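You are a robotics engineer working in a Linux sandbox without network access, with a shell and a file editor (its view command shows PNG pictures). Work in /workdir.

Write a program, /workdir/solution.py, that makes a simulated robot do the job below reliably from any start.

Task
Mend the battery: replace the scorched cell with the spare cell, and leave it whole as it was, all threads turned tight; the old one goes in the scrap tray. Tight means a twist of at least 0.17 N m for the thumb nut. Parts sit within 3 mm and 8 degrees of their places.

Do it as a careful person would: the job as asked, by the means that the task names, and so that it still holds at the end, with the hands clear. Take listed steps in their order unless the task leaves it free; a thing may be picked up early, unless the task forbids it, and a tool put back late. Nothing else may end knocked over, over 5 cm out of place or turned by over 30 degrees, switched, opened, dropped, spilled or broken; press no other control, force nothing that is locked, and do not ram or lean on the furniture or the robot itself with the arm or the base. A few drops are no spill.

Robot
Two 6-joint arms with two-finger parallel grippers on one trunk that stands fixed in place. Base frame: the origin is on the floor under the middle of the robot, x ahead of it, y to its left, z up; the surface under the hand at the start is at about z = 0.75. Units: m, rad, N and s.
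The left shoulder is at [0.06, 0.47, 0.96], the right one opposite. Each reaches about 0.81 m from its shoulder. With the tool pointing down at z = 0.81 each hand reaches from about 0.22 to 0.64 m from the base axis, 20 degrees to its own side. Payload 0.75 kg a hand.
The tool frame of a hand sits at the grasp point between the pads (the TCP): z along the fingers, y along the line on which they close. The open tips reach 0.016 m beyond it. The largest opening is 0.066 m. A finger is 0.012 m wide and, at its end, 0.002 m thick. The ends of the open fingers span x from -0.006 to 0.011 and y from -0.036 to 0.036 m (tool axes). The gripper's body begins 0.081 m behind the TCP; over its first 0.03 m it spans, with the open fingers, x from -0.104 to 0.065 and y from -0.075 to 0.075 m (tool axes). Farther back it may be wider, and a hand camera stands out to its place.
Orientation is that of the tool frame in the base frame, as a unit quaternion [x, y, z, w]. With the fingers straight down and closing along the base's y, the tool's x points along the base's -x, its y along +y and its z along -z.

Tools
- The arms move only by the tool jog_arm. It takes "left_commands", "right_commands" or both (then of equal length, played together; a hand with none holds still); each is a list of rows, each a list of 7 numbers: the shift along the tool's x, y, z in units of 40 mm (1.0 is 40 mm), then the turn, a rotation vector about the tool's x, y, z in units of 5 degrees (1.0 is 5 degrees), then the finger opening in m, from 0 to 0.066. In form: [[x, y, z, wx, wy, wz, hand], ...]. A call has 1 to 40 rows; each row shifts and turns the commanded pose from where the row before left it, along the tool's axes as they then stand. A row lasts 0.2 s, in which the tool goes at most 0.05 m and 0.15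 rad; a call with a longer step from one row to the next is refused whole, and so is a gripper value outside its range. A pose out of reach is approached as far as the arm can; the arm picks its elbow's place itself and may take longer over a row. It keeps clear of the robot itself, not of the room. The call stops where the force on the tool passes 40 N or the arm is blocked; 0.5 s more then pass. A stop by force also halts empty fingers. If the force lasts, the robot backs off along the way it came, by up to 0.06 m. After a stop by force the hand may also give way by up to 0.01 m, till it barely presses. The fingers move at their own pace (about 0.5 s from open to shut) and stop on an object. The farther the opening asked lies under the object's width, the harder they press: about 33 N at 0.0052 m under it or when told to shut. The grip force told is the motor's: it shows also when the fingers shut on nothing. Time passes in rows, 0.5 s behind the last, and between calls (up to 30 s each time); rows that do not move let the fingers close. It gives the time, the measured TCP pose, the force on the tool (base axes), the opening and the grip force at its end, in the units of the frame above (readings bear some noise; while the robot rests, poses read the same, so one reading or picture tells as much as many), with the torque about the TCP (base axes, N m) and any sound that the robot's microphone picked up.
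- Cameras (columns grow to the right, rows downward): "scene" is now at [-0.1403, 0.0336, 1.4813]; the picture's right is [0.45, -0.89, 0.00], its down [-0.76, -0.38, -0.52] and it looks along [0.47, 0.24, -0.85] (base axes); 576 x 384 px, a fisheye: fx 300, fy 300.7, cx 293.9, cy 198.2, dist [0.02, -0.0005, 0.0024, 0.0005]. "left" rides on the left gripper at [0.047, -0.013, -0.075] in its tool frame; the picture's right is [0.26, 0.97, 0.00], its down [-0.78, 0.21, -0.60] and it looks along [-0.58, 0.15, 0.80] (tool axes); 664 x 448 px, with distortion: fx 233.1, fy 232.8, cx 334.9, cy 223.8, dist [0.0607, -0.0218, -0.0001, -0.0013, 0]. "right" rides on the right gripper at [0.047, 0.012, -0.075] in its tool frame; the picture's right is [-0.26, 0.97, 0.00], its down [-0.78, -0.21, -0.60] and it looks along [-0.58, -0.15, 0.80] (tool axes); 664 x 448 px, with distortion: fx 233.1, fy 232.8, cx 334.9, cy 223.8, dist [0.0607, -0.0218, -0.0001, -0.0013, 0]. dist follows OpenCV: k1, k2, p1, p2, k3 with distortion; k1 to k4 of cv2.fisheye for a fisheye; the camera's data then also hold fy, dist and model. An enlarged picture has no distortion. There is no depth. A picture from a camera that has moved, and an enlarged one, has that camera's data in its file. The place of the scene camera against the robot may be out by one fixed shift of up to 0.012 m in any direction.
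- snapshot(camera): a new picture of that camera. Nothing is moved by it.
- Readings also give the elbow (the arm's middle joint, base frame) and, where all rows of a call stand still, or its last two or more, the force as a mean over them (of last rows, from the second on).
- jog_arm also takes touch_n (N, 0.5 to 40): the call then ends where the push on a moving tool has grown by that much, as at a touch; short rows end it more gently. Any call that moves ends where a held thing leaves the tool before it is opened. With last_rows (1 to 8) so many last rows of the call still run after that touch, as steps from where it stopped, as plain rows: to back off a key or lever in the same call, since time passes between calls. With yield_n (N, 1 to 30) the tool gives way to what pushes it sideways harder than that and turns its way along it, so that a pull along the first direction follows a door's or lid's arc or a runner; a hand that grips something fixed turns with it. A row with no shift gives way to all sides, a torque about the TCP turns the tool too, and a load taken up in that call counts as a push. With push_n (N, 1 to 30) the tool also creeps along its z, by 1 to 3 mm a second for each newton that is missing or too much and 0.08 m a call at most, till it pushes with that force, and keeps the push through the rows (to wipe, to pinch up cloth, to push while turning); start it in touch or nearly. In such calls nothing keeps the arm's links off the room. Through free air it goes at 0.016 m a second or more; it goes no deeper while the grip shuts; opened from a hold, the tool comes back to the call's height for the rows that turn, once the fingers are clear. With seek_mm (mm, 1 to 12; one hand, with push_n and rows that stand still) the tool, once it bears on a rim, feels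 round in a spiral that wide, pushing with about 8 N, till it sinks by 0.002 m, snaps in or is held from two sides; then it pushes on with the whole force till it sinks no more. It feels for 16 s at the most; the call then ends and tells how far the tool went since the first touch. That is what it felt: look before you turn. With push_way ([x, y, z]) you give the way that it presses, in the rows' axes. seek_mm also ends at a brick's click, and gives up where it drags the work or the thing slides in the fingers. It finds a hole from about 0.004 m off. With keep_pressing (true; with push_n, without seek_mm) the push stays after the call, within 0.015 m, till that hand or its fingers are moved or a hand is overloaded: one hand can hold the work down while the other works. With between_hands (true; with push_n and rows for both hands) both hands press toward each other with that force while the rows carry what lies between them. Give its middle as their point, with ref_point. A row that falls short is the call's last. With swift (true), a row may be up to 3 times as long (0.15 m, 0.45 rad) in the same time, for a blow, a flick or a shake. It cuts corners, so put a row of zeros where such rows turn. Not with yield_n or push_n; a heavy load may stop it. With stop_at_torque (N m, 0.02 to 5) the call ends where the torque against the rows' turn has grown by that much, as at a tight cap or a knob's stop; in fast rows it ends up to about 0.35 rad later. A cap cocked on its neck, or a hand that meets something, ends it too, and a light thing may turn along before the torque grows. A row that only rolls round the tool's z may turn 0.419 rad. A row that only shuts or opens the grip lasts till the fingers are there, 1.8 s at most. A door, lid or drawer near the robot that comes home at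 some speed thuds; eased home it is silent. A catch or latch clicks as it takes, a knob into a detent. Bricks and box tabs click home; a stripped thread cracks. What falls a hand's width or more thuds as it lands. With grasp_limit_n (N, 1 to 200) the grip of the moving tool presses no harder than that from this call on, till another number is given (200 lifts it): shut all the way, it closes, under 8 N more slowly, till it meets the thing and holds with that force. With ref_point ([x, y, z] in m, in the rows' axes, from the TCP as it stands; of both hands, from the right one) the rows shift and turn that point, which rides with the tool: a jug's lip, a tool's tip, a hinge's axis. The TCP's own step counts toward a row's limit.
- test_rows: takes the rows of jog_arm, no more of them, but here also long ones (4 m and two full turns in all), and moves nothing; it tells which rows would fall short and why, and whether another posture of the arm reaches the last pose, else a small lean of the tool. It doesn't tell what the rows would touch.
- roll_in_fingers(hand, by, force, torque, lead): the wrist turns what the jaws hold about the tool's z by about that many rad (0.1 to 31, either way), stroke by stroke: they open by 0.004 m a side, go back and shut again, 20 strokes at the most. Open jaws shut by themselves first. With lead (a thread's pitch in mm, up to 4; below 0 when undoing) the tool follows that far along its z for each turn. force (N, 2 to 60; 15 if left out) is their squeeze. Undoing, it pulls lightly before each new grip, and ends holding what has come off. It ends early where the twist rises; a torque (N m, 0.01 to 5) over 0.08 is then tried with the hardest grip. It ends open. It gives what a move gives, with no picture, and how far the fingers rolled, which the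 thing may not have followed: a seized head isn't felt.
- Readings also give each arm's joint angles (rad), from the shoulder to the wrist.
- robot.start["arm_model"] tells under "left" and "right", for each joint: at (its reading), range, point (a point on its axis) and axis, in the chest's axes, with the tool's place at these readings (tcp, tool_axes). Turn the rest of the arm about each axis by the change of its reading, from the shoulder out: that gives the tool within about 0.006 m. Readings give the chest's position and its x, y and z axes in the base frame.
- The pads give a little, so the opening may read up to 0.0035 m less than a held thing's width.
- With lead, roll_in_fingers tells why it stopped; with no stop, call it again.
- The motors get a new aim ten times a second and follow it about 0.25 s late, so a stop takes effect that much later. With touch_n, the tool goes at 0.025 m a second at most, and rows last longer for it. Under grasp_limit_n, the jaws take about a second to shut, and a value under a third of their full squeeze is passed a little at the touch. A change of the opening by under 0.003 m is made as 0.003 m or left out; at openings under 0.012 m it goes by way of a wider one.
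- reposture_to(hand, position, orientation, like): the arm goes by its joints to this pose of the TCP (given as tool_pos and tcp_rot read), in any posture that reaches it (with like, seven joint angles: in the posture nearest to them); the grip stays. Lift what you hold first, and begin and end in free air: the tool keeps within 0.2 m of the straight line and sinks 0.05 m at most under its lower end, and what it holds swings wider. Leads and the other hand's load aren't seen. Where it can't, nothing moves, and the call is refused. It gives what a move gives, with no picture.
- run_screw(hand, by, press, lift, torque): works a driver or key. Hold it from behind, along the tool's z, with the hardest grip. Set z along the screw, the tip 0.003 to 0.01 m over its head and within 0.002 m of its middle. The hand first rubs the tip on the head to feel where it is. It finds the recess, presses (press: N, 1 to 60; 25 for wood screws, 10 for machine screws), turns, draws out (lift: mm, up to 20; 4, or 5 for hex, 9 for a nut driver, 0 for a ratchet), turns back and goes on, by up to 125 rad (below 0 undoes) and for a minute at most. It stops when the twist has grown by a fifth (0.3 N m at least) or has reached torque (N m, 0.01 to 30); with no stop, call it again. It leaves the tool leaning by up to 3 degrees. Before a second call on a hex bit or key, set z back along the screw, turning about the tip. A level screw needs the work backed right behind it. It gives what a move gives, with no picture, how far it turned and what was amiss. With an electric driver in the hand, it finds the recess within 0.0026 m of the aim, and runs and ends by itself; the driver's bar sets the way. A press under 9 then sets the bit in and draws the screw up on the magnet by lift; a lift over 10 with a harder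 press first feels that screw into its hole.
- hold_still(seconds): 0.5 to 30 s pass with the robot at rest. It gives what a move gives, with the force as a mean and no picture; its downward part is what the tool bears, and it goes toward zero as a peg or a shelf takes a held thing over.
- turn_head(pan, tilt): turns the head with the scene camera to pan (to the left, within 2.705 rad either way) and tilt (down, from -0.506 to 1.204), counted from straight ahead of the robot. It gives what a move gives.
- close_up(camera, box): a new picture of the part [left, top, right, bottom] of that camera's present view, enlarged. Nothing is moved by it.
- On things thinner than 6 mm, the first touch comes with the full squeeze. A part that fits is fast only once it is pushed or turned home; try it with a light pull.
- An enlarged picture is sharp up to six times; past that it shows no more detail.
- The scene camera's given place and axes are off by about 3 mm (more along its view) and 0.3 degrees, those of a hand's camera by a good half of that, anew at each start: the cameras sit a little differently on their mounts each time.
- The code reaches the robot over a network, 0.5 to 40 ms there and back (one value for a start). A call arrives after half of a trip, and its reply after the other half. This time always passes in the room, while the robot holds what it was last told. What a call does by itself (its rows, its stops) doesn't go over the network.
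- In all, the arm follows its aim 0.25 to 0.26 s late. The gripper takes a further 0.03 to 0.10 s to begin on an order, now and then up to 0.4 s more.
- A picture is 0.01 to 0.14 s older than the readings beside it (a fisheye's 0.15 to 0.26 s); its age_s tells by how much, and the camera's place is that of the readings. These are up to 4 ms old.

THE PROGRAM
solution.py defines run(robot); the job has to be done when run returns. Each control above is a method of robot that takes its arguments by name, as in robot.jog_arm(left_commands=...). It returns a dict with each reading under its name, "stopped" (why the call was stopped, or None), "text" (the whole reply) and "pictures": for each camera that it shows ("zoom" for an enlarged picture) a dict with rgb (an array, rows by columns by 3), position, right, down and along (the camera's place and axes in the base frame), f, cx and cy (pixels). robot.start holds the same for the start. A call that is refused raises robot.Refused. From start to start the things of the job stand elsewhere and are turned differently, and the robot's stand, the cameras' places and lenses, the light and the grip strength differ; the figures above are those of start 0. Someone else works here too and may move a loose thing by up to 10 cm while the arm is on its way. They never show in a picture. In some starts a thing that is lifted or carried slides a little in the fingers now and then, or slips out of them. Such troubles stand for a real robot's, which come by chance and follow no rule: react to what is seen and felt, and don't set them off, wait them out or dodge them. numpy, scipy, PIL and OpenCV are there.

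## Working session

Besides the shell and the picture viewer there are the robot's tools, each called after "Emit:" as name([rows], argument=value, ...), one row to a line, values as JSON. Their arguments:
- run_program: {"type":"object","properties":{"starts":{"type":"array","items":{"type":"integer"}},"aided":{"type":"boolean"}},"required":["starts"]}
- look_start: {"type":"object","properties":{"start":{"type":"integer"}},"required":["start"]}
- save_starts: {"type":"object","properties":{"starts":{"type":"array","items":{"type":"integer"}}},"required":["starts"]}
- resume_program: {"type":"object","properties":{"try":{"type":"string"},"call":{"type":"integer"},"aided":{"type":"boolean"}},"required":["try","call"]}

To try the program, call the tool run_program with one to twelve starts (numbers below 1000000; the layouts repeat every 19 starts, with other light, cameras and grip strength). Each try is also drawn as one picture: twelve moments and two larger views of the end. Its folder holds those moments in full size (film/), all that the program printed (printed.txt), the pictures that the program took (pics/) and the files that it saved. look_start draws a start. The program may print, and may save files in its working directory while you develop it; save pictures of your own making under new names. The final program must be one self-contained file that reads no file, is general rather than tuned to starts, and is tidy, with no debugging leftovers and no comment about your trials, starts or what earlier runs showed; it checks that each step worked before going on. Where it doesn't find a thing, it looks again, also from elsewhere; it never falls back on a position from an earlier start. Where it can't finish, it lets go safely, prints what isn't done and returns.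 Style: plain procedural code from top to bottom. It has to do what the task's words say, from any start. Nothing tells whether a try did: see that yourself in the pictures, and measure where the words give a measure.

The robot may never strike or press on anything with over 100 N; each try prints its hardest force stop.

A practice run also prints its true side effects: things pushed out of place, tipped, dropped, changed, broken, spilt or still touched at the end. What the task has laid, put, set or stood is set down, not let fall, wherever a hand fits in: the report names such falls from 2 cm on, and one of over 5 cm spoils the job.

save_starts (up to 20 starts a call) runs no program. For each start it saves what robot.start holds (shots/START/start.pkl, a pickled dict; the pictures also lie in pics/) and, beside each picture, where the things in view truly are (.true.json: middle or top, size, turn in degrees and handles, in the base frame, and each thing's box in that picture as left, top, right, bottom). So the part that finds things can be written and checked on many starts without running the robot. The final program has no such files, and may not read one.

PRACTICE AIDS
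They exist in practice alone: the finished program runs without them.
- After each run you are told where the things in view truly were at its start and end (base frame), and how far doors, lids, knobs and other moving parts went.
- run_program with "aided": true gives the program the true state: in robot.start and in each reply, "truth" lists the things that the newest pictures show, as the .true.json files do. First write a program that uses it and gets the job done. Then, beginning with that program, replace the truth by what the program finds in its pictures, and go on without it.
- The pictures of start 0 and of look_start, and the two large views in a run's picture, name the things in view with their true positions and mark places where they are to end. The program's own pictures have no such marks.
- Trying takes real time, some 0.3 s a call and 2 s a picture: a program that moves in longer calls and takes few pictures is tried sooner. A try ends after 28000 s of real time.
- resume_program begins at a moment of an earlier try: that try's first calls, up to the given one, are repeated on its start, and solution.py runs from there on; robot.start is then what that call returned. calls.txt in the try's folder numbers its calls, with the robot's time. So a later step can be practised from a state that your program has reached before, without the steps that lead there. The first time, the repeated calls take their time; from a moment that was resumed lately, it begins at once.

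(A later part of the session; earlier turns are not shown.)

View /workdir/pics/m.png

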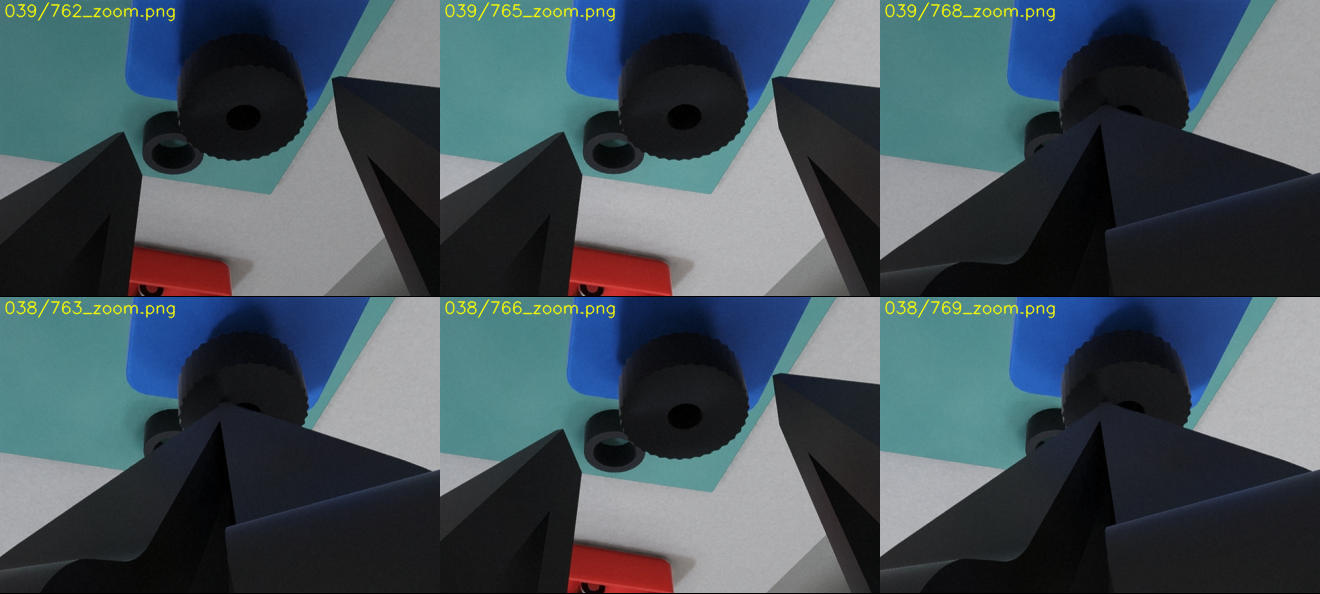

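```bash
cd /workdir && wc -l src/*.py && cat src/a_base.py src/b_shapes.py src/c_fit.py
```

```text
  107 src/a_base.py
   71 src/b_shapes.py
  235 src/c_fit.py
  159 src/d_arm.py
  116 src/e_room.py
  206 src/f_see.py
  227 src/g_survey.py
  132 src/h_plan.py
  158 src/i_handle.py
  122 src/j_nuts.py
  135 src/k_job.py
 1668 total
"""Mends the battery pack: swaps its scorched cell for the spare one and closes the pack again.

The program keeps a model of the things (WORLD) and lays it over the pictures, edge on edge.
That tells where each thing is, and where a hand truly is, which its readings only roughly do.
"""
from itertools import chain

import cv2
import numpy as np
from scipy.spatial.transform import Rotation

A = np.array
MM = 0.001
DEG = np.pi / 180
UP = A([0.0, 0.0, 1.0])

WORLD = {}  # name -> pose "T", "shape" and, if it rides on another thing or a hand, "on"
ARMS = {}  # side -> commanded pose and opening, and what is known of that arm's errors
NOW = {}  # the robot and its latest readings


class Mishap(Exception):
    """A step did not go as planned, so the things have to be looked at anew."""


# ---------------------------------------------------------------- poses

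def unit(v):
    return v / np.maximum(np.linalg.norm(v, axis=-1, keepdims=True), 1e-12)


def turn(vector):
    return Rotation.from_rotvec(np.asarray(vector, float)).as_matrix()


def turn_of(R):
    return Rotation.from_matrix(R).as_rotvec()


def about_y(angle):
    return A([[np.cos(angle), 0, np.sin(angle)], [0, 1, 0], [-np.sin(angle), 0, np.cos(angle)]])


def about_z(angle):
    return A([[np.cos(angle), -np.sin(angle), 0], [np.sin(angle), np.cos(angle), 0], [0, 0, 1]])


def pose(p=(0, 0, 0), R=np.eye(3)):
    T = np.eye(4)
    T[:3, :3], T[:3, 3] = R, p
    return T


NOWHERE = pose([0, 0, 9])


def inv(T):
    return pose(-T[:3, :3].T @ T[:3, 3], T[:3, :3].T)


def carry(T, X):
    return np.asarray(X, float) @ T[:3, :3].T + T[:3, 3]


def nudge(T, d):
    """T shifted by d[:3] and turned about its own origin by d[3:], both in base axes."""
    return pose(T[:3, 3] + d[:3], turn(d[3:]) @ T[:3, :3])


def between(T0, T1):
    return np.r_[T1[:3, 3] - T0[:3, 3], turn_of(T1[:3, :3] @ T0[:3, :3].T)]


def above(T, height):
    return pose(T[:3, 3] + height * UP, T[:3, :3])


def heading(v):
    return np.arctan2(v[1], v[0])


def at(name):
    return WORLD[name]["T"]


def family(name):
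    """The thing and all that it rides on."""
    return [name] + (family(WORLD[name]["on"]) if WORLD[name].get("on") else [])


def riders(name):
    return [other for other in WORLD if name in family(other)]


def load(side):
    return [name for name in WORLD if WORLD[name].get("on") == side]


def place(name, T):
    """Gives a thing a new pose in the model, and takes along what rides on it."""
    shift = T @ inv(at(name))
    for other in riders(name):
        moved = shift @ at(other)
        u, _, v = np.linalg.svd(moved[:3, :3])
        WORLD[other]["T"] = pose(moved[:3, 3], u @ v)


# ---------------------------------------------------------------- shapes of the things (mm)

def prism(colour, hx, hy, z0, z1, r=0.0, x=0.0, y=0.0, edges="tbs"):
    """An upright block with rounded corners. edges: whether its top, bottom and sides are sought."""
    steps = 8 if r >= 3 else 4 if r else 0
    ring = []
    for k, (sx, sy) in enumerate([(1, 1), (-1, 1), (-1, -1), (1, -1)]):
        for a in np.linspace(0, np.pi / 2, steps + 1) + k * np.pi / 2:
            ring.append([x + sx * (hx - r) + r * np.cos(a), y + sy * (hy - r) + r * np.sin(a)])
    ring = A(ring) * MM
    ring = ring[np.linalg.norm(np.roll(ring, -1, 0) - ring, axis=1) > 1e-6]
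    side = np.roll(ring, -1, 0) - ring
    length = np.linalg.norm(side, axis=1)
    along = np.c_[unit(side), np.zeros(len(ring))]
    normals = np.r_[np.cross(along, UP), [UP, -UP]]
    ends = np.cumsum(length)
    count = int(ends[-1] / np.clip(ends[-1] / 48, 1 * MM, 4 * MM))
    way = (np.arange(count) + 0.5) * ends[-1] / count
    k = np.searchsorted(ends, way)
    rim = ring[k] + along[k, :2] * (way - ends[k] + length[k])[:, None]
    levels = [z for z, name in ((z1, "t"), (z0, "b")) if name in edges]
    return dict(colour=colour, ring=ring, normals=normals, z=(z0 * MM, z1 * MM), r=r * MM, sides="s" in edges,
                limits=np.r_[np.sum(normals[:-2, :2] * ring, 1), z1 * MM, -z0 * MM],
                middle=A([x, y, (z0 + z1) / 2]) * MM, half=A([hx, hy, (z1 - z0) / 2]) * MM,
                points=np.concatenate([np.zeros((0, 3))] + [np.c_[rim, np.full(count, z * MM)] for z in levels]),
                tangents=np.tile(along[k], (len(levels), 1)))


def disc(colour, r, z0, z1, x=0.0, y=0.0, edges="tbs"):
    return prism(colour, r, r, z0, z1, r, x, y, edges)


TABLE_TOP, MAT_TOP = 0.75, 0.756
SLOTS = (57, 19, -19, -57)
POSTS = (88, -88)
CELLS = ("first cell", "second cell", "third cell", "fourth cell")
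NUTS = {"nut on the red post": POSTS[0], "nut on the black post": POSTS[1]}
SLOT_FLOOR, SLOT_TOP, POST_TOP, COVER_TOP, STUD_TOP = 9.7, 37.9, 75, 85, 91
CELL_LENGTH, CELL_RADIUS = 65, 9
SMALL = ("cell", "nut")  # the kinds of things that are small and glossy

MAT = [prism("teal", 74.8, 199.8, -6, 0, 2), disc("black", 14, 0, 14, -10, 165),
       disc("hole", 10, 14, 14.05, -10, 165, edges="")]
# The sides of the holder's steel plate mirror the mat.
HOLDER = [prism("teal", 41.4, 109.4, 0, 7.6, edges=""), prism("any", 41.4, 109.4, 7.6, 7.7, edges="t"),
          prism("blue", 20, 97.9, 7.7, SLOT_TOP, 3, edges="ts"),
          disc("red", 6.9, SLOT_TOP, POST_TOP, y=POSTS[0]), disc("black", 6.9, SLOT_TOP, POST_TOP, y=POSTS[1])]
HOLDER += [disc("hole", 3, POST_TOP, STUD_TOP, y=y, edges="") for y in POSTS]
HOLDER += [prism(("red", "black")[k % 2], 0.05, 15, 18, 33.8, x=-20.05, y=y) for k, y in enumerate(SLOTS)]
HOLDER += [disc("black", 9.7, SLOT_TOP, SLOT_TOP + 0.05, y=y, edges="t") for y in SLOTS]
BOARD = [prism("green", 15, 98, 0, 2), prism("yellow", 7.9, 12.7, 2, 22.1)]
BOARD += [disc("any", 2.6, 22.1, 22.15, y=y, edges="t") for y in (6, -6)]
BOARD += [prism("any", 7, 1.25, 22.1, 22.15, y=y, edges="t") for y in (11.6, -11.6)]
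COVER = [prism("blue", 21.9, 100.8, 0.2, 7.9, 4), prism("black", 9.5, 14.6, 7.9, 7.95, edges="t")]
NUT = [disc("black", 8.5, 0, 4), disc("black", 12.33, 4, 12.75), disc("black", 3.3, -0.05, 12.8, edges="tb")]
TRAY = [prism("red", 62, 42, 0, 4, 6, edges="")]
TRAY += [prism("red", 58, 1.5, 4, 28, y=y, edges="t") for y in (43.5, -43.5)]
TRAY += [prism("red", 1.5, 38, 4, 28, x=x, edges="t") for x in (63.5, -63.5)]
TRAY += [disc("hole", 6, 4, 28, x, y, edges="") for x in (59, -59) for y in (39, -39)]
# What the hands keep out of, seen from the mat: the leaflet beyond its end and the bench gear behind it.
SURROUNDINGS = [prism("any", 160, 250, -6, 270, x=10, y=-469), prism("any", 150, 700, -6, 90, x=350)]
PLATFORM = [prism("any", 200, 700, 0, 835, x=-22)]  # the robot's own, in the base frame


def cell_shape(scorched=False):
    """A cell about its middle, with its plus end towards z."""
    body, band, button = ("brown", "brown", "white") if scorched else ("green", "red", "any")
    return [disc(body, CELL_RADIUS, -32.3, 25.7), disc(band, CELL_RADIUS, 25.7, 31.6),
            disc(button, 4.3, 31.6, 32.4, edges="t"), disc("any", CELL_RADIUS - 0.1, -32.4, -32.3, edges="")]


# ---------------------------------------------------------------- laying the model over a picture

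COLOURS = ["any", "blue", "teal", "green", "yellow", "red", "black", "brown", "white"]


def ramp(v, low, high):
    return np.clip((v - low) / (high - low), 0, 1)


def colour_maps(rgb):
    """How much each pixel looks like each of COLOURS, from 0 to 1."""
    hue, sat, val = cv2.split(cv2.cvtColor(rgb / np.float32(255), cv2.COLOR_RGB2HSV))
    sat = sat * val / (val + 0.04)

    def near(middle, full, none):
        return ramp(np.abs((hue - middle + 180) % 360 - 180), none, full)

    black = ramp(val, 0.42, 0.3) * ramp(sat * val, 0.13, 0.07)
    return np.stack([0 * hue,
                     near(217, 16, 28) * ramp(sat, 0.35, 0.55),
                     near(167, 13, 22) * ramp(sat, 0.17, 0.28),
                     near(126, 22, 34) * ramp(sat, 0.25, 0.4),
                     near(52, 12, 22) * ramp(sat, 0.4, 0.6),
                     near(2, 14, 26) * ramp(sat, 0.3, 0.5) * ramp(val, 0.12, 0.22),
                     black,
                     np.maximum(black, near(29, 9, 16) * ramp(sat, 0.14, 0.24) * ramp(val, 0.7, 0.6)),
                     ramp(val, 0.35, 0.5) * ramp(sat, 0.3, 0.18)], -1)


def pixels(view, C):
    """Pixels of points given in the camera's frame."""
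    depth = np.maximum(C[..., 2], 1e-4)
    x, y = C[..., 0] / depth, C[..., 1] / depth
    r2 = x * x + y * y
    if view.get("model") == "fisheye":
        r = np.sqrt(r2) + 1e-12
        a = np.arctan(r)
        s = a * (1 + sum(k * a ** (2 * i + 2) for i, k in enumerate(view["dist"]))) / r
        x, y = x * s, y * s
    elif view.get("model") == "radial":
        k1, k2, p1, p2, k3 = view["dist"]
        r2 = np.minimum(r2, 3.3)
        s = 1 + k1 * r2 + k2 * r2 ** 2 + k3 * r2 ** 3
        x, y = x * s + 2 * p1 * x * y + p2 * (r2 + 2 * x * x), y * s + p1 * (r2 + 2 * y * y) + 2 * p2 * x * y
    return np.stack([view["f"] * x + view["cx"], view.get("fy", view["f"]) * y + view["cy"]], -1)


def camera_pose(view):
    return at(view["node"]) @ view["mount"]


def project(view, X):
    return pixels(view, carry(inv(camera_pose(view)), X))


def cast(names, eye, rays):
    """What the rays meet first: its distance, its colour and its number among all pieces."""
    depth = np.full(len(rays), 9.0)
    colour = np.zeros(len(rays), int)
    which = np.full(len(rays), -1)
    number = -1
    for name in names:
        back = inv(at(name))
        o, d = carry(back, eye), rays @ back[:3, :3].T
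        for piece in WORLD[name]["shape"]:
            number += 1
            to = piece["middle"] - o
            near = np.flatnonzero(to @ to - (d @ to) ** 2 < piece["half"] @ piece["half"])
            slope = d[near] @ piece["normals"].T + 1e-12
            s = (piece["limits"] - piece["normals"] @ o) / slope
            first = np.where(slope < 0, s, -9).max(1)
            hit = (first < np.where(slope > 0, s, 9).min(1)) & (first > 0) & (first < depth[near])
            depth[near[hit]] = first[hit]
            colour[near[hit]] = COLOURS.index(piece["colour"]) if piece["colour"] in COLOURS else -1
            which[near[hit]] = number
    return depth, colour, which


def edge_points(view, used):
    """Points on the edges of the used things that this view should show, with the colours beside them."""
    names = [n for n in WORLD if WORLD[n].get("shape")]
    C = camera_pose(view)
    eye = C[:3, 3]
    X, along, owner, own = [np.zeros((0, 3))], [np.zeros((0, 3))], [], []
    number = -1
    for name in names:
        T = at(name)
        o = carry(inv(T), eye)
        for piece in WORLD[name]["shape"]:
            number += 1
            if name not in used:
                continue
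            points, tangents = piece["points"], piece["tangents"]
            if piece["sides"]:
                facing = piece["normals"][:-2] @ o > piece["limits"][:-2]
                z0, z1 = piece["z"]
                count = max(2, int((z1 - z0) / (2 * MM)))
                heights = z0 + (np.arange(count) + 0.5) * (z1 - z0) / count
                for corner in piece["ring"][facing != np.roll(facing, 1)]:
                    points = np.r_[points, np.c_[np.tile(corner, (count, 1)), heights]]
                    tangents = np.r_[tangents, np.tile(UP, (count, 1))]
            X.append(carry(T, points))
            along.append(tangents @ T[:3, :3].T)
            owner += [name] * len(points)
            own += [number] * len(points)
    X, along, owner, own = np.concatenate(X), np.concatenate(along), A(owner), A(own)
    local = carry(inv(C), X)
    u = pixels(view, local)
    height, width = view["rgb"].shape[:2]
    keep = (local[:, 2] > 0.01) & (u.min(1) > 4) & (u[:, 0] < width - 5) & (u[:, 1] < height - 5)
    keep &= np.linalg.norm(np.cross(unit(X - eye), along), axis=1) > 0.2
    if "free" in view:
        keep[keep] = view["free"][u[keep, 1].astype(int), u[keep, 0].astype(int)] > 0
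    X, along, owner, own, u = X[keep], along[keep], owner[keep], own[keep], u[keep]
    far = np.linalg.norm(X - eye, axis=1)
    across = unit(np.cross(X - eye, along))
    scale = np.linalg.norm(project(view, X + 1e-4 * across) - u, axis=1) / 1e-4
    grain = np.maximum(1, scale * 0.3 * MM)
    aside = across * (np.sqrt(grain) / scale)[:, None]
    rays = np.concatenate([unit(X + k * aside - eye) for k in (-2.5, -0.4, 0.4, 2.5)])
    depth, colour, which = (v.reshape(4, -1) for v in cast(names, eye, rays))
    glossy = A([WORLD[name]["kind"] in SMALL and view["close"] for name in owner], bool)
    # A nut is black all over, but seen large it shows its rim and its hole, which tell how it leans.
    crease = glossy & np.isin(owner, list(NUTS)) & (scale * MM > 2) & (view["node"] != "scene")
    keep = (colour[0] == colour[1]) & (colour[2] == colour[3]) & (colour.min(0) >= 0)
    keep &= (colour[1] != colour[2]) | crease
    keep &= ((which[1] == own) | (which[2] == own)) & (np.maximum(depth[1], depth[2]) > far - 2 * MM)
    keep &= (which[1] == own) | (depth[1] > far - 2 * MM)
    keep &= (which[2] == own) | (depth[2] > far - 2 * MM)
    return dict(X=X[keep], along=along[keep], across=across[keep], owner=owner[keep], own=own[keep],
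                before=colour[1, keep], after=colour[2, keep], grain=grain[keep], glossy=glossy[keep])


def find_edges(view, marks, reach):
    """Looks for each edge point within reach steps across its edge; gives the lines found."""
    X = marks["X"]
    u = project(view, X)
    t = unit(project(view, X + 1e-4 * marks["along"]) - u)
    n = np.c_[-t[:, 1], t[:, 0]]
    n *= np.sign(np.sum(n * (project(view, X + 1e-4 * marks["across"]) - u), 1))[:, None]
    if not len(X):
        return dict(marks, u=u, n=n, found=np.zeros(0, bool))
    pace = np.sqrt(marks["grain"])[:, None]
    steps = np.arange(-reach - 4, reach + 5)
    grid = u[:, None] + steps[None, :, None] * (pace * n)[:, None]
    strip = sum(cv2.remap(view["rgb"], np.float32(grid + k * (pace * t)[:, None]), None, cv2.INTER_LINEAR,
                          borderMode=cv2.BORDER_REPLICATE) for k in (-1, 0, 1)) / 3
    maps, rows, size = colour_maps(strip), np.arange(len(X)), 2 * reach + 1

    def sides(values):
        return [sum(values[:, k + j:k + j + size] for j in range(3)) / 3 for k in (1, 5)]

    lead = maps[rows, :, marks["before"]] - maps[rows, :, marks["after"]]
    score = np.subtract(*sides(lead)) / ((marks["before"] > 0).astype(float) + (marks["after"] > 0))[:, None]
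    # A colour in deep shade passes for black too; there the darker side is the black one.
    black, brown = COLOURS.index("black"), COLOURS.index("brown")
    darker = -np.subtract(*sides(np.log(strip.max(-1) + 10)))
    for colour, blackness, sign in zip((marks["before"], marks["after"]), sides(maps[..., black]), (1, -1)):
        score = np.maximum(score, np.isin(colour, (black, brown))[:, None] * blackness * 0.9 * np.tanh(4 * sign * darker))
    # The rim of a glossy thing mirrors what lies beyond it; there the sharpest step is the edge.
    level = np.log(strip + 10)
    step = np.linalg.norm(1.5 * (level[:, 5:-3] - level[:, 3:-5]) - 0.5 * (level[:, 7:-1] - level[:, 1:-7]), axis=-1)
    score = np.where(marks["glossy"][:, None], 0.5 * np.maximum(score, 0) + 0.8 * step / (step + 0.06), score)
    best = np.argmax(score - 0.25 * np.abs(steps[4:-4]) / max(reach, 4), 1)
    found = score[rows, best] > 0.5
    for _ in range(2):
        part = strip[rows[:, None], best[:, None] + np.arange(1, 8)]
        first, last = part[:, :2].mean(1), part[:, -2:].mean(1)
        contrast = np.sum((last - first) ** 2, 1) + 1e-6
        share = np.sum((part[:, 1:-1] - first[:, None]) * (last - first)[:, None], 2) / contrast[:, None]
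        fine = np.clip(2.5 - share.sum(1), -2, 2)
        shift = best - reach + fine
        best = np.clip(np.round(best + fine).astype(int), 0, size - 1)
    return dict(marks, u=u + shift[:, None] * pace * n, n=n, found=found & (contrast > np.where(marks["glossy"], 5, 10) ** 2))


def slopes(view, lines, free):
    """How far each edge point misses its line, in grains, and how that changes as the free things move."""
    X = np.zeros((len(lines["owner"]), 3))
    for name in set(lines["owner"]):
        mine = lines["owner"] == name
        X[mine] = carry(at(name), lines["local"][mine])
    u, n = project(view, X), lines["n"] / lines["grain"][:, None]
    miss = np.sum((u - lines["u"]) * n, 1)
    g = np.stack([np.sum((project(view, X + 1e-5 * e) - u) * n, 1) / 1e-5 for e in np.eye(3)], 1)
    J = np.zeros((len(X), 6 * len(free)))
    for k, name in enumerate(free):
        sign = np.isin(lines["owner"], riders(name)) - float(name in family(view["node"]))
        J[:, 6 * k:6 * k + 6] = sign[:, None] * np.c_[g, np.cross(X - at(name)[:3, 3], g)]
    return miss, J


def fit(views, used, free, reaches=(12, 6, 3, 3)):
    """Moves the free things till the edges of the used ones lie where the views show them.

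    free gives each one's spread: three in mm and three in degrees, in the axes of what carries it.
    Gives, for each used thing, how many of its edge points were found in place and how many were sought."""
    def carrier(name):
        return at(WORLD[name]["on"]) if WORLD[name].get("on") else np.eye(4)

    first = {name: inv(carrier(name)) @ at(name) for name in free}
    for reach in reaches:
        every = []
        for view in views:
            lines = find_edges(view, edge_points(view, used), reach)
            lines["local"] = np.zeros_like(lines["X"])
            for name in set(lines["owner"]):
                mine = lines["owner"] == name
                lines["local"][mine] = carry(inv(at(name)), lines["X"][mine])
            every.append(lines)
        for width in np.geomspace(reach, max(reach / 5, 0.7), 5):
            H, b = np.zeros((6 * len(free),) * 2), np.zeros(6 * len(free))
            for view, lines in zip(views, every):
                lines["miss"], J = slopes(view, lines, free)
                w = lines["found"] / (1 + (lines["miss"] / width) ** 2) ** 2 / max(1, width) ** 2
                H += J.T @ (J * w[:, None])
                b -= J.T @ (w * lines["miss"])
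            for k, (name, spread) in enumerate(free.items()):
                T0 = carrier(name) @ first[name]
                axes = np.kron(np.eye(2), carrier(name)[:3, :3])
                W = axes @ np.diag((A(spread) * np.repeat([MM, DEG], 3)) ** -2.0) @ axes.T
                H[6 * k:6 * k + 6, 6 * k:6 * k + 6] += W
                b[6 * k:6 * k + 6] -= W @ between(T0, at(name))
            step = np.linalg.solve(H, b).reshape(-1, 6)
            for name, d in sorted(zip(free, step), key=lambda item: -len(family(item[0]))):
                place(name, nudge(at(name), d))
    tally = {}
    for name in used:
        good = sum(np.sum((l["owner"] == name) & l["found"] & (np.abs(l["miss"]) < 2)) for l in every)
        tally[name] = (int(good), int(sum(np.sum(l["owner"] == name) for l in every)))
    for view, lines in zip(views, every):
        view["lines"] = lines
    return tally
```

```bash
cd /workdir && cat src/d_arm.py src/e_room.py src/f_see.py
```

```text
# ---------------------------------------------------------------- the arms

SIDES = ("right", "left")
OTHER = {"right": "left", "left": "right"}
SHOULDER = {"left": A([0.06, 0.47, 0.96]), "right": A([0.06, -0.47, 0.96])}
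UPPER_ARM, FOREARM, HAND = 0.30594, 0.3, 0.1997
LOWEST = A([-120, -40, 34, -125, 16, -169]) * DEG
HIGHEST = A([120, 76, 150, 125, 119, 169]) * DEG
OPEN = 0.066
YAWS = np.arange(-180, 180, 15) * DEG


def tool(point, yaw, tilt=0.0, pad=(0, 0, 0)):
    """The hand over a point, with pad (mm, its own axes) on it. It leans towards yaw, its camera's far side."""
    R = about_z(yaw) @ about_y(np.pi + tilt)
    return pose(point - R @ pad * MM, R)


def forward(side, q):
    upper = about_z(q[0]) @ about_y(q[1])
    fore = upper @ about_y(q[2])
    R = fore @ about_z(q[3]) @ about_y(q[4]) @ about_z(q[5])
    return pose(SHOULDER[side] + UPPER_ARM * upper[:, 2] + FOREARM * fore[:, 2] + HAND * R[:, 2], R)


def joints(side, T):
    w = T[:3, 3] - HAND * T[:3, 2] - SHOULDER[side]
    elbow = np.arccos(np.clip((w @ w - UPPER_ARM ** 2 - FOREARM ** 2) / (2 * UPPER_ARM * FOREARM), -1, 1))
    lean = np.arctan2(np.hypot(*w[:2]), w[2]) - np.arctan2(np.sin(elbow), UPPER_ARM / FOREARM + np.cos(elbow))
    M = (about_z(heading(w)) @ about_y(lean + elbow)).T @ T[:3, :3]
    return A([heading(w), lean, elbow, heading(M[:, 2]), np.arccos(min(M[2, 2], 1)), np.arctan2(M[2, 1], -M[2, 0])])


def true_pose(side, q):
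    """Where the hand truly is at these joint readings."""
    return nudge(forward(side, q + ARMS[side]["offsets"]), ARMS[side]["error"])


def joints_for(side, T):
    """The joint readings at which the hand truly is at T."""
    return joints(side, nudge(T, -ARMS[side]["error"])) - ARMS[side]["offsets"]


def in_reach(side, T):
    q = joints_for(side, T)
    return np.all((LOWEST < q) & (q < HIGHEST))


def reading(side):
    return pose(NOW[side + "_tool_pos"], Rotation.from_quat(NOW[side + "_tcp_rot"]).as_matrix())


def note(reply):
    NOW.update(reply)
    for side in SIDES:
        place(side, true_pose(side, joints(side, reading(side))))


def calibrate(side):
    """Takes the hand's pose in the model as true, and finds the joint offsets that best explain all such poses."""
    arm, q = ARMS[side], joints(side, reading(side))
    slope = A([between(reading(side), forward(side, q + 1e-6 * e)) / 1e-6 for e in np.eye(6)]).T
    equations = np.c_[slope, np.eye(6, 3), between(reading(side), at(side))]
    arm["seen"][tuple(np.round(q / (20 * DEG)))] = equations / np.repeat([1 * MM, 0.3 * DEG], 3)[:, None]
    every = np.concatenate([*arm["seen"].values(), np.eye(9, 10) / np.repeat([2 * DEG, 8 * MM], [6, 3])[:, None]])
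    arm["offsets"] = np.linalg.lstsq(every[:, :9], every[:, 9], rcond=None)[0][:6]
    arm["error"] = between(forward(side, q + arm["offsets"]), at(side))


def lag(side, q, way):
    """How far each joint stays from its command while it turns in the given way: sag and friction."""
    out = UPPER_ARM * np.sin(q[1]) + FOREARM * np.sin(q[1] + q[2])
    friction = A([0.13, 0.35 + 1.75 * out, 0.3, 0.1, 0.17, 0.1])
    return ARMS[side]["bias"] + (A([0, 3 * out - 0.85, 0, 0, 0, 0]) - way * friction) * DEG


def play(side, rows, **options):
    """Plays rows and one at rest. Tells whether they ran to their end, rather than into a stop at a torque."""
    rows = [[*map(float, row), float(ARMS[side]["gap"])] for row in rows + [np.zeros(6)]]
    for first in range(0, len(rows), 40):
        note(NOW["robot"].jog_arm(**{side + "_commands": rows[first:first + 40]}, **options))
        if NOW["stopped"]:
            ARMS[side]["aim"] = reading(side)
            if "torque grew" not in NOW["stopped"]:
                raise Mishap(f"the {side} arm was {NOW['stopped']}")
            return False
    return True


def rows_to(side, q, way):
    """The rows that bring the joints to q when they turn in the given way."""
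    T0, T = ARMS[side]["aim"], forward(side, q - lag(side, q, way))
    ARMS[side]["aim"] = T
    shift, spin = T[:3, 3] - T0[:3, 3], turn_of(T0[:3, :3].T @ T[:3, :3])
    count = int(max(np.linalg.norm(shift) / 0.048, np.linalg.norm(spin) / 0.147)) + 1
    return [np.r_[shift @ T0[:3, :3] @ turn(spin * k / count) / 0.04, spin / (5 * DEG)] / count for k in range(count)]


def line(side, q0, q1, pace):
    """Joint angles along the straight line from q0 to q1, the wrist rolling within its range."""
    T0, T1 = forward(side, q0), forward(side, q1)
    shift, spin = T1[:3, 3] - T0[:3, 3], np.cross(T0[:3, 2], T1[:3, 2])
    spin = unit(spin) * np.arctan2(np.linalg.norm(spin), T0[:3, 2] @ T1[:3, 2])
    count = int(max(np.linalg.norm(shift) / pace, np.hypot(np.linalg.norm(spin), q1[5] - q0[5]) / 0.125)) + 1
    return [np.r_[joints(side, pose(T0[:3, 3] + s * shift, turn(s * spin) @ T0[:3, :3]))[:5],
                  q0[5] + s * (q1[5] - q0[5])] for s in np.arange(1, count + 1) / count]


def path(side, goals, pace):
    steps = [joints(side, reading(side))]
    for goal in goals:
        steps += line(side, steps[-1], joints_for(side, goal), pace)
    return steps


def move(side, *goals, pace=0.025, touching=False, **options):
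    """Takes the hand through the goals, making up for the joints' lag, which it learns in free air."""
    steps = path(side, goals, pace)
    rows, way = [], np.zeros(6)
    for before, q in zip(steps, steps[1:]):
        way = np.clip(way + (q - before) / (0.1 * DEG), -1, 1)
        rows += rows_to(side, q, way)
    done = play(side, rows, **options)
    if done and np.linalg.norm(between(reading(side), forward(side, steps[-1]))[:3]) > 0.022:
        q = joints(side, reading(side))
        ARMS[side]["aim"] = forward(side, q - lag(side, q, 0))
        raise Mishap(f"the {side} arm fell short")
    if done and not touching:
        ARMS[side]["bias"] += np.clip(0.4 * (joints(side, reading(side)) - steps[-1]), -0.5 * DEG, 0.5 * DEG)
    return done


def settle(side, T, across=0.7, along=1.5, tries=6):
    """Moves to T till the hand is within so many mm of it, across and along the upright."""
    for _ in range(tries):
        miss = between(at(side), T)
        if np.hypot(*miss[:2]) < across * MM and abs(miss[2]) < along * MM and np.linalg.norm(miss[3:]) < 0.8 * DEG:
            break
        move(side, T, pace=0.01)


def rest(side, down=0.0):
    """Takes the strain off the joints, so that they stay where they are or only lean down by so much."""
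    play(side, rows_to(side, joints_for(side, above(at(side), -down)), 0))


def roll(side, angle, step=0.41, **options):
    """Rolls the hand, which points down, about itself: anticlockwise from above."""
    count = int(abs(angle) / step) + 1
    ARMS[side]["aim"] = ARMS[side]["aim"] @ pose(R=about_z(-angle))
    return play(side, [A([0, 0, 0, 0, 0, -angle / count / (5 * DEG)])] * count, **options)


def grip(side, gap):
    ARMS[side]["gap"] = gap
    play(side, [])
    return NOW[side + "_finger_gap"]


# ---------------------------------------------------------------- keeping clear

# Cross sections (z, x from, x to, y from, y to) in mm: a finger from its inner face, and the parts of the body.
FINGER = [(16, -3, 10, 0, 3), (-8, -10, 15, 0, 13), (-25, -16, 25, 0, 22), (-45, -20, 31, 0, 27), (-81, -20, 25, 0, 27)]
BODY = [[(-81, -35, 35, -75, 75), (-112, -35, 35, -75, 75)], [(-81, -104, 65, -28, 28), (-140, -104, 40, -28, 28)],
        [(-63, 35, 60, -25, 25), (-81, 35, 60, -25, 25)], [(-112, -40, 40, -40, 40), (-230, -40, 40, -40, 40)]]
MARGINS = A([[-80, -25, 0], [12, 9, 4]]) * MM  # the room that the hand needs, by the place along it


def skin(sections, spacing):
    """Points on the surface through these cross sections."""
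    points = []
    for first, last in zip(A(sections, float), A(sections[1:], float)):
        for z, x0, x1, y0, y1 in np.linspace(first, last, int(abs(last[0] - first[0]) / spacing) + 2):
            xs, ys = (np.linspace(a, b, int((b - a) / spacing) + 2) for a, b in ((x0, x1), (y0, y1)))
            points += [(x, y, z) for x in xs for y in ys if z == sections[0][0] or x in (x0, x1) or y in (y0, y1)]
    return A(points) * MM


FINGER_SKIN = skin(FINGER, 9)
BODY_SKIN = np.concatenate([skin(part, 18) for part in BODY])


def fingers(gap):
    one = FINGER_SKIN + [0, gap / 2, 0]
    return np.r_[one, one * [1, -1, 1]]


def outline(name):
    """Points on a thing and on what rides on it, in its own frame."""
    points = [np.zeros((0, 3))]
    for other in riders(name):
        for piece in WORLD[other].get("shape", []):
            rim = piece["points"][::2, :2]
            heights = np.linspace(*piece["z"], int(piece["half"][2] / (5 * MM)) + 2)
            points += [carry(inv(at(name)) @ at(other), np.c_[rim, np.full(len(rim), z)]) for z in heights]
    return np.concatenate(points)


def distance(X, skip=()):
    """How near each point comes to the things that stand about or to the space under them."""
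    nearest = np.full(len(X), 1.0)
    low, high = X.min(0), X.max(0)
    for name, thing in WORLD.items():
        if name in skip or family(name)[-1] in SIDES:
            continue
        for piece in thing.get("shape", []) + thing.get("solid", []):
            middle = carry(thing["T"], piece["middle"])
            if piece["half"].min() < 0.1 * MM or \
                    np.linalg.norm(middle - np.clip(middle, low, high)) > np.linalg.norm(piece["half"]) + 0.04:
                continue
            out = np.abs((X - middle) @ thing["T"][:3, :3]) - piece["half"]
            if abs(thing["T"][2, 2]) > 0.99:
                out[X[:, 2] < middle[2], 2] = 0
            flat = np.linalg.norm(np.maximum(out[:, :2] + piece["r"], 0), axis=1) - piece["r"]
            nearest = np.minimum(nearest, np.hypot(np.maximum(flat, 0), np.maximum(out[:, 2], 0)))
    return nearest


def room(X, skip=()):
    return min(distance(X, skip).min(), X[:, 2].min() - TABLE_TOP)


def crowding(side, T, gap, skip=()):
    """How hemmed in the hand is at T, the things to skip aside; infinite if it has no room or does not reach.

    After setbacks less room will do."""
    if not in_reach(side, T) or joints_for(side, above(T, 0.04))[2] < 22 * DEG:
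        return np.inf
    points = np.r_[BODY_SKIN, fingers(gap)]
    X = carry(above(T, 0.003), points)
    needed = np.interp(points[:, 2], *MARGINS) * (1 - 0.12 * NOW["setbacks"])
    spare = np.minimum(distance(X, skip), X[:, 2] - TABLE_TOP) - needed
    return 0.005 / (spare[points[:, 2] < -0.01].min() + 0.002) if spare.min() > 0 else np.inf


def strain(side, T):
    """How awkward a pose is for an arm: a leaning hand, a stretched elbow, a straight or twisted wrist."""
    q = joints_for(side, T)
    if not np.all((LOWEST < q) & (q < HIGHEST)):
        return np.inf
    return (np.arccos(min(-T[2, 2], 1)) / (30 * DEG) + max(0, 55 - q[2] / DEG) / 15 + max(0, 30 - q[4] / DEG) / 15
            + (q[3] ** 2 + q[5] ** 2) / 6)


def travel(side, goal):
    """Takes the hand up, over and down to the goal, no higher than it and its load need."""
    X = np.r_[BODY_SKIN, fingers(NOW[side + "_finger_gap"]), fingers(ARMS[side]["gap"]), outline(side)]
    for height in np.arange(0, 0.32, 0.02):
        level = min(at(side)[2, 3], goal[2, 3]) + height
        tops = [pose([*T[:2, 3], max(level, T[2, 3])], T[:3, :3]) for T in (at(side), goal)]
        tops = [drawn_in(side, T) for T in tops]
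        steps = line(side, joints_for(side, tops[0]), joints_for(side, tops[1]), 0.015)
        if all(room(carry(true_pose(side, q), X)) > 0.018 for q in steps):
            move(side, tops[0], tops[0], tops[1], tops[1], goal)
            return
    raise RuntimeError(f"the {side} hand has no free way")


def drawn_in(side, T):
    """T, brought towards the shoulder if the arm would be stretched out there."""
    while joints_for(side, T)[2] < 22 * DEG:
        T = pose(T[:3, 3] + 0.005 * unit((SHOULDER[side] - T[:3, 3]) * [1, 1, 0]), T[:3, :3])
    return T


def parked(side, swing=35 * DEG):
    yaw = swing if side == "right" else -swing
    return tool(SHOULDER[side] + about_z(yaw) @ [0.24, 0, 0.13], yaw)


def park(side):
    if np.linalg.norm(at(side)[:3, 3] - parked(side)[:3, 3]) > 0.03:
        travel(side, parked(side))


# ---------------------------------------------------------------- looking

# Corners of a finger's rubber face (mm, from its inner side), and the edges between them that show clearly.
FINGER_CORNERS = A([[8.63, 0.6, 16.91], [-1.3, 0.22, 15.95], [-17.34, 4.46, -30], [13.6, 11.61, -8]])
FINGER_EDGES = [(0, 1, 0.15, 0.85, 8), (1, 2, 0.05, 0.95, 20), (0, 3, 0.1, 0.95, 20)]

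# How far a pose may be off: three spreads in mm and three in degrees.
ON_A_SURFACE = [5, 5, 0.01, 0.01, 0.01, 5]
LYING = [5, 5, 1.5, 2, 2, 5]
FALLEN = [5, 5, 5, 8, 8, 8]
IN_THE_PACK = [0.3, 0.3, 1, 0.3, 0.3, 0.3]
IN_HAND = [2, 0.5, 2, 1.5, 4, 1.5]
STILL_IN_HAND = [2, 0.5, 0.15, 1.5, 4, 1.5]
HAND_SPREAD = [6, 6, 6, 3, 3, 3]
SCENE_SPREAD = [0.01, 0.01, 8, 0.2, 0.2, 0.01]
FAR, NEAR, CLOSE = (32, 24, 12, 6, 3, 3), (14, 7, 3, 3), (6, 3, 3)

PLAN_STEP = 0.002
PLAN = np.stack(np.meshgrid(np.arange(0.1, 0.8, PLAN_STEP), np.arange(-0.55, 0.65, PLAN_STEP), indexing="ij"), -1)


def white_balance(rgb):
    """The gains that make the table, the largest light thing in view, look as it should."""
    light = rgb[rgb.max(-1) < 252] + 1.0
    light = light[light.min(1) >= np.percentile(light.min(1), 80)]
    return np.float32([1.03, 1, 0.97] / np.median(light / light.mean(1, keepdims=True), 0))


def beside_fingers(view, gap):
    """The part of a hand camera's picture that its fingers leave free."""
    free = np.ones(view["rgb"].shape[:2], np.uint8)
    for sign in (-1, 1):
        for pair in zip(FINGER, FINGER[1:]):
            X = (skin(pair, 9) + [0, gap / 2 - 0.5 * MM, 1.5 * MM]) * [1, sign, 1]
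            C = carry(inv(view["mount"]), X)
            u = np.clip(pixels(view, C[C[:, 2] > 0.005]), -20000, 20000)
            cv2.fillConvexPoly(free, cv2.convexHull(u.astype(np.int32)), 0)
    return free


def true_mount(view, gap):
    """Where a hand camera sits on its hand, from where it shows the fingers' edges."""
    X, along = [], []
    for sign in (1, -1):
        corners = (FINGER_CORNERS * MM + [0, gap / 2, 0]) * [1, sign, 1]
        for a, b, first, last, count in FINGER_EDGES:
            X += [corners[a] + s * (corners[b] - corners[a]) for s in np.linspace(first, last, count)]
            along += [unit(corners[b] - corners[a])] * count
    X, along = A(X), A(along)
    inside = np.c_[np.full(len(X), 0.003), np.sign(X[:, 1]) * (gap / 2 + 0.004), np.full(len(X), -0.005)]
    across = unit(np.cross(X - view["mount"][:3, 3], along))
    across *= np.sign(np.sum(across * (X - inside), 1))[:, None]
    marks = dict(X=X, local=X, along=along, across=across, owner=np.full(len(X), "fingers"),
                 before=np.full(len(X), COLOURS.index("black")), after=np.zeros(len(X), int), grain=np.ones(len(X)),
                 glossy=np.zeros(len(X), bool))
    WORLD.update(lens=dict(T=view["mount"]), fingers=dict(T=pose()))
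    loose = dict(view, node="lens", mount=pose())
    W = np.diag(np.repeat([1.5 * MM, 0.15 * DEG], 3) ** -2.0)
    for reach in (14, 8, 3, 3):
        lines = find_edges(loose, marks, reach)
        for width in np.geomspace(reach, 0.4, 6):
            miss, J = slopes(loose, lines, ["lens"])
            w = 4 * lines["found"] / (1 + (miss / width) ** 2) ** 2
            pull = J.T @ (w * miss) + W @ between(view["mount"], at("lens"))
            place("lens", nudge(at("lens"), -np.linalg.solve(J.T @ (J * w[:, None]) + W, pull)))
    del WORLD["fingers"]
    return WORLD.pop("lens")["T"]


def as_view(camera, view):
    axes = Rotation.from_matrix(A([view["right"], view["down"], view["along"]], float).T).as_matrix()
    gain = NOW.setdefault(camera + " balance", white_balance(view["rgb"]))
    view = dict(view, node=camera, rgb=view["rgb"] * gain, close=False)
    if camera == "scene":
        WORLD.setdefault("scene", dict(T=pose(view["position"])))
        return dict(view, mount=pose(R=axes))
    arm, gap = ARMS[camera], NOW[camera + "_finger_gap"]
    if arm["mount"] is None:
        arm["mount"] = true_mount(dict(view, mount=inv(reading(camera)) @ pose(view["position"], axes)), gap)
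    view["mount"] = arm["mount"]
    view["free"] = beside_fingers(view, gap)
    return view


def picture(camera):
    NOW[camera + " view"] = as_view(camera, NOW["robot"].snapshot(camera=camera)["pictures"][camera])
    return NOW[camera + " view"]


def close_up(camera, X, half):
    """An enlarged picture round the point X, of at least so many metres each way."""
    view = NOW[camera + " view"]
    height, width = view["rgb"].shape[:2]
    ways = camera_pose(view)[:3, :2].T * half
    size = np.abs(project(view, X + ways) - project(view, X - ways)).max() / 2
    size = np.clip(size, 32, height / 2 - 1) * A([1 if camera == "scene" else width / height, 1])
    middle = np.clip(project(view, X), size, [width, height] - size)
    box = [int(b) for b in (*(middle - size), *(middle + size))]
    return as_view(camera, NOW["robot"].close_up(camera=camera, box=box)["pictures"]["zoom"])


def things():
    return [name for name in WORLD if WORLD[name].get("shape")]


def shown(count, share=0.55):
    """Whether enough of a thing's edges were found where the model has them. After setbacks fewer will do."""
    return count[0] >= max(12, (share - 0.03 * NOW["setbacks"]) * count[1])


def spread(name):
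    on = WORLD[name]["on"]
    if on:
        return IN_HAND if on in SIDES else IN_THE_PACK
    return FALLEN if WORLD[name]["fallen"] else LYING if abs(at(name)[2, 2]) < 0.7 else ON_A_SURFACE


def in_view(name, points):
    """Whether so many edge points are enough to tell where a thing is."""
    return points > (40 if WORLD[name]["kind"] in SMALL else 18)


def look(side, free, zoom=(), reaches=NEAR):
    """Corrects the poses of the hand, of the loose things in view and of the free ones by the hand's camera.

    zoom gives points to enlarge. Tells for each thing how many edge points were found, and how many sought."""
    views = [dict(picture(side), close=True)]
    roots = [family(name)[-1] for name in edge_points(views[0], things())["owner"]]
    loose = {name: at(name) for name in things() if name not in ("mat", *free) and in_view(name, roots.count(name))}
    small = [name for name in loose if WORLD[name]["kind"] in SMALL]
    # The hand comes first: while its pose is rough, the things beside would catch on the wrong edges.
    fit(views, [name for name in things() if name not in small], {side: HAND_SPREAD, **free}, reaches[:-1])
    every = {side: HAND_SPREAD, **{name: spread(name) for name in loose}, **free}
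    tally = fit(views, things(), every, CLOSE if reaches == CLOSE else NEAR)
    if len(zoom):
        views += [dict(close_up(side, X, 0.025), close=True) for X in zoom]
        if np.linalg.norm(np.subtract(views[-1]["position"], views[0]["position"])) > 0.5 * MM:
            note(NOW["robot"].hold_still(seconds=0.5))
            return look(side, free, zoom, reaches)
        tally = fit(views, things(), every, CLOSE)
    for name in small:
        if not shown(tally[name]):
            place(name, loose[name])
    calibrate(side)
    return tally


def from_above(view, z):
    """The picture laid on the plan of the table at the height z, and the points of that plan."""
    X = np.dstack([PLAN, np.full(PLAN.shape[:2], z)])
    return cv2.remap(view["rgb"], np.float32(project(view, X)), None, cv2.INTER_LINEAR, borderValue=(-1, -1, -1)), X


def unexplained(view, X, colour):
    """Whether the model has nothing of this colour where the picture shows the points."""
    eye = camera_pose(view)[:3, 3]
    return ~np.isin(cast(things(), eye, unit(X - eye))[1], (COLOURS.index(colour), -1))


def dark_spots(view, z):
    """The points at the height z that are far darker than nearly all round them, for no known reason."""
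    rgb, X = from_above(view, z)
    level = cv2.blur(np.log(np.where(rgb < 0, 0, rgb).max(-1) + 10), (7, 7))
    ring = [np.roll(level, np.int32(12 * about_z(angle)[:2, 0]), (0, 1)) for angle in YAWS]
    contrast = np.percentile(ring, 20, axis=0) - level
    X = X[(contrast > 0.4) & (contrast == cv2.dilate(contrast, np.ones((11, 11))))]
    return [(point, 0) for point in X[unexplained(view, X, "black")]]


def patches(view, colour, z, areas):
    """Middles and directions of the patches of a colour that no known thing explains, the largest first."""
    rgb, X = from_above(view, z)
    maps = colour_maps(np.maximum(rgb, 0))
    mask = (maps[..., COLOURS.index(colour)] > 0.5) & (maps[..., COLOURS.index("black")] < 0.5)
    mask[mask] = unexplained(view, X[mask], colour)
    mask = cv2.morphologyEx(np.uint8(mask), cv2.MORPH_OPEN, np.ones((2, 2)), anchor=(0, 0))
    count, labels = cv2.connectedComponents(cv2.dilate(mask, np.ones((max(3, int(areas[0] ** 0.5 / 8)),) * 2)))
    found = []
    for k in range(1, count):
        points = PLAN[(labels == k) & (mask > 0)]
        area = len(points) * PLAN_STEP ** 2 / MM ** 2
        if areas[0] < area < areas[1]:
            middle, size, angle = cv2.minAreaRect(np.float32(points))
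            found.append((area, A([*middle, z]), angle * DEG + (size[0] < size[1]) * np.pi / 2))
    return [item[1:] for item in sorted(found, key=lambda item: -item[0])]


def best_guess(view, name, guesses, reaches=FAR, free=None):
    """Tries the guessed poses of a thing on a picture and keeps the best.

    Tells how many of its edge points were found, or 0 if the picture does not show it."""
    def attempt(T, view, reaches):
        place(name, T)
        found, sought = np.sum(list(fit([view], riders(name), {name: free or spread(name)}, reaches).values()), 0)
        return found / (sought + 20), (found, sought), at(name)

    _, count, T = max((attempt(T, view, reaches) for T in guesses), key=lambda result: result[0])
    there = shown(count)
    if WORLD[name]["kind"] in SMALL and not view["close"] and shown(count, 0.25):
        # Glare may wash out its colours, and other things share them, so its outline decides.
        _, count, T = attempt(T, dict(view, close=True), CLOSE)
        there = shown(count, 0.85)
    place(name, T if there else NOWHERE)
    return count[0] if there else 0
```

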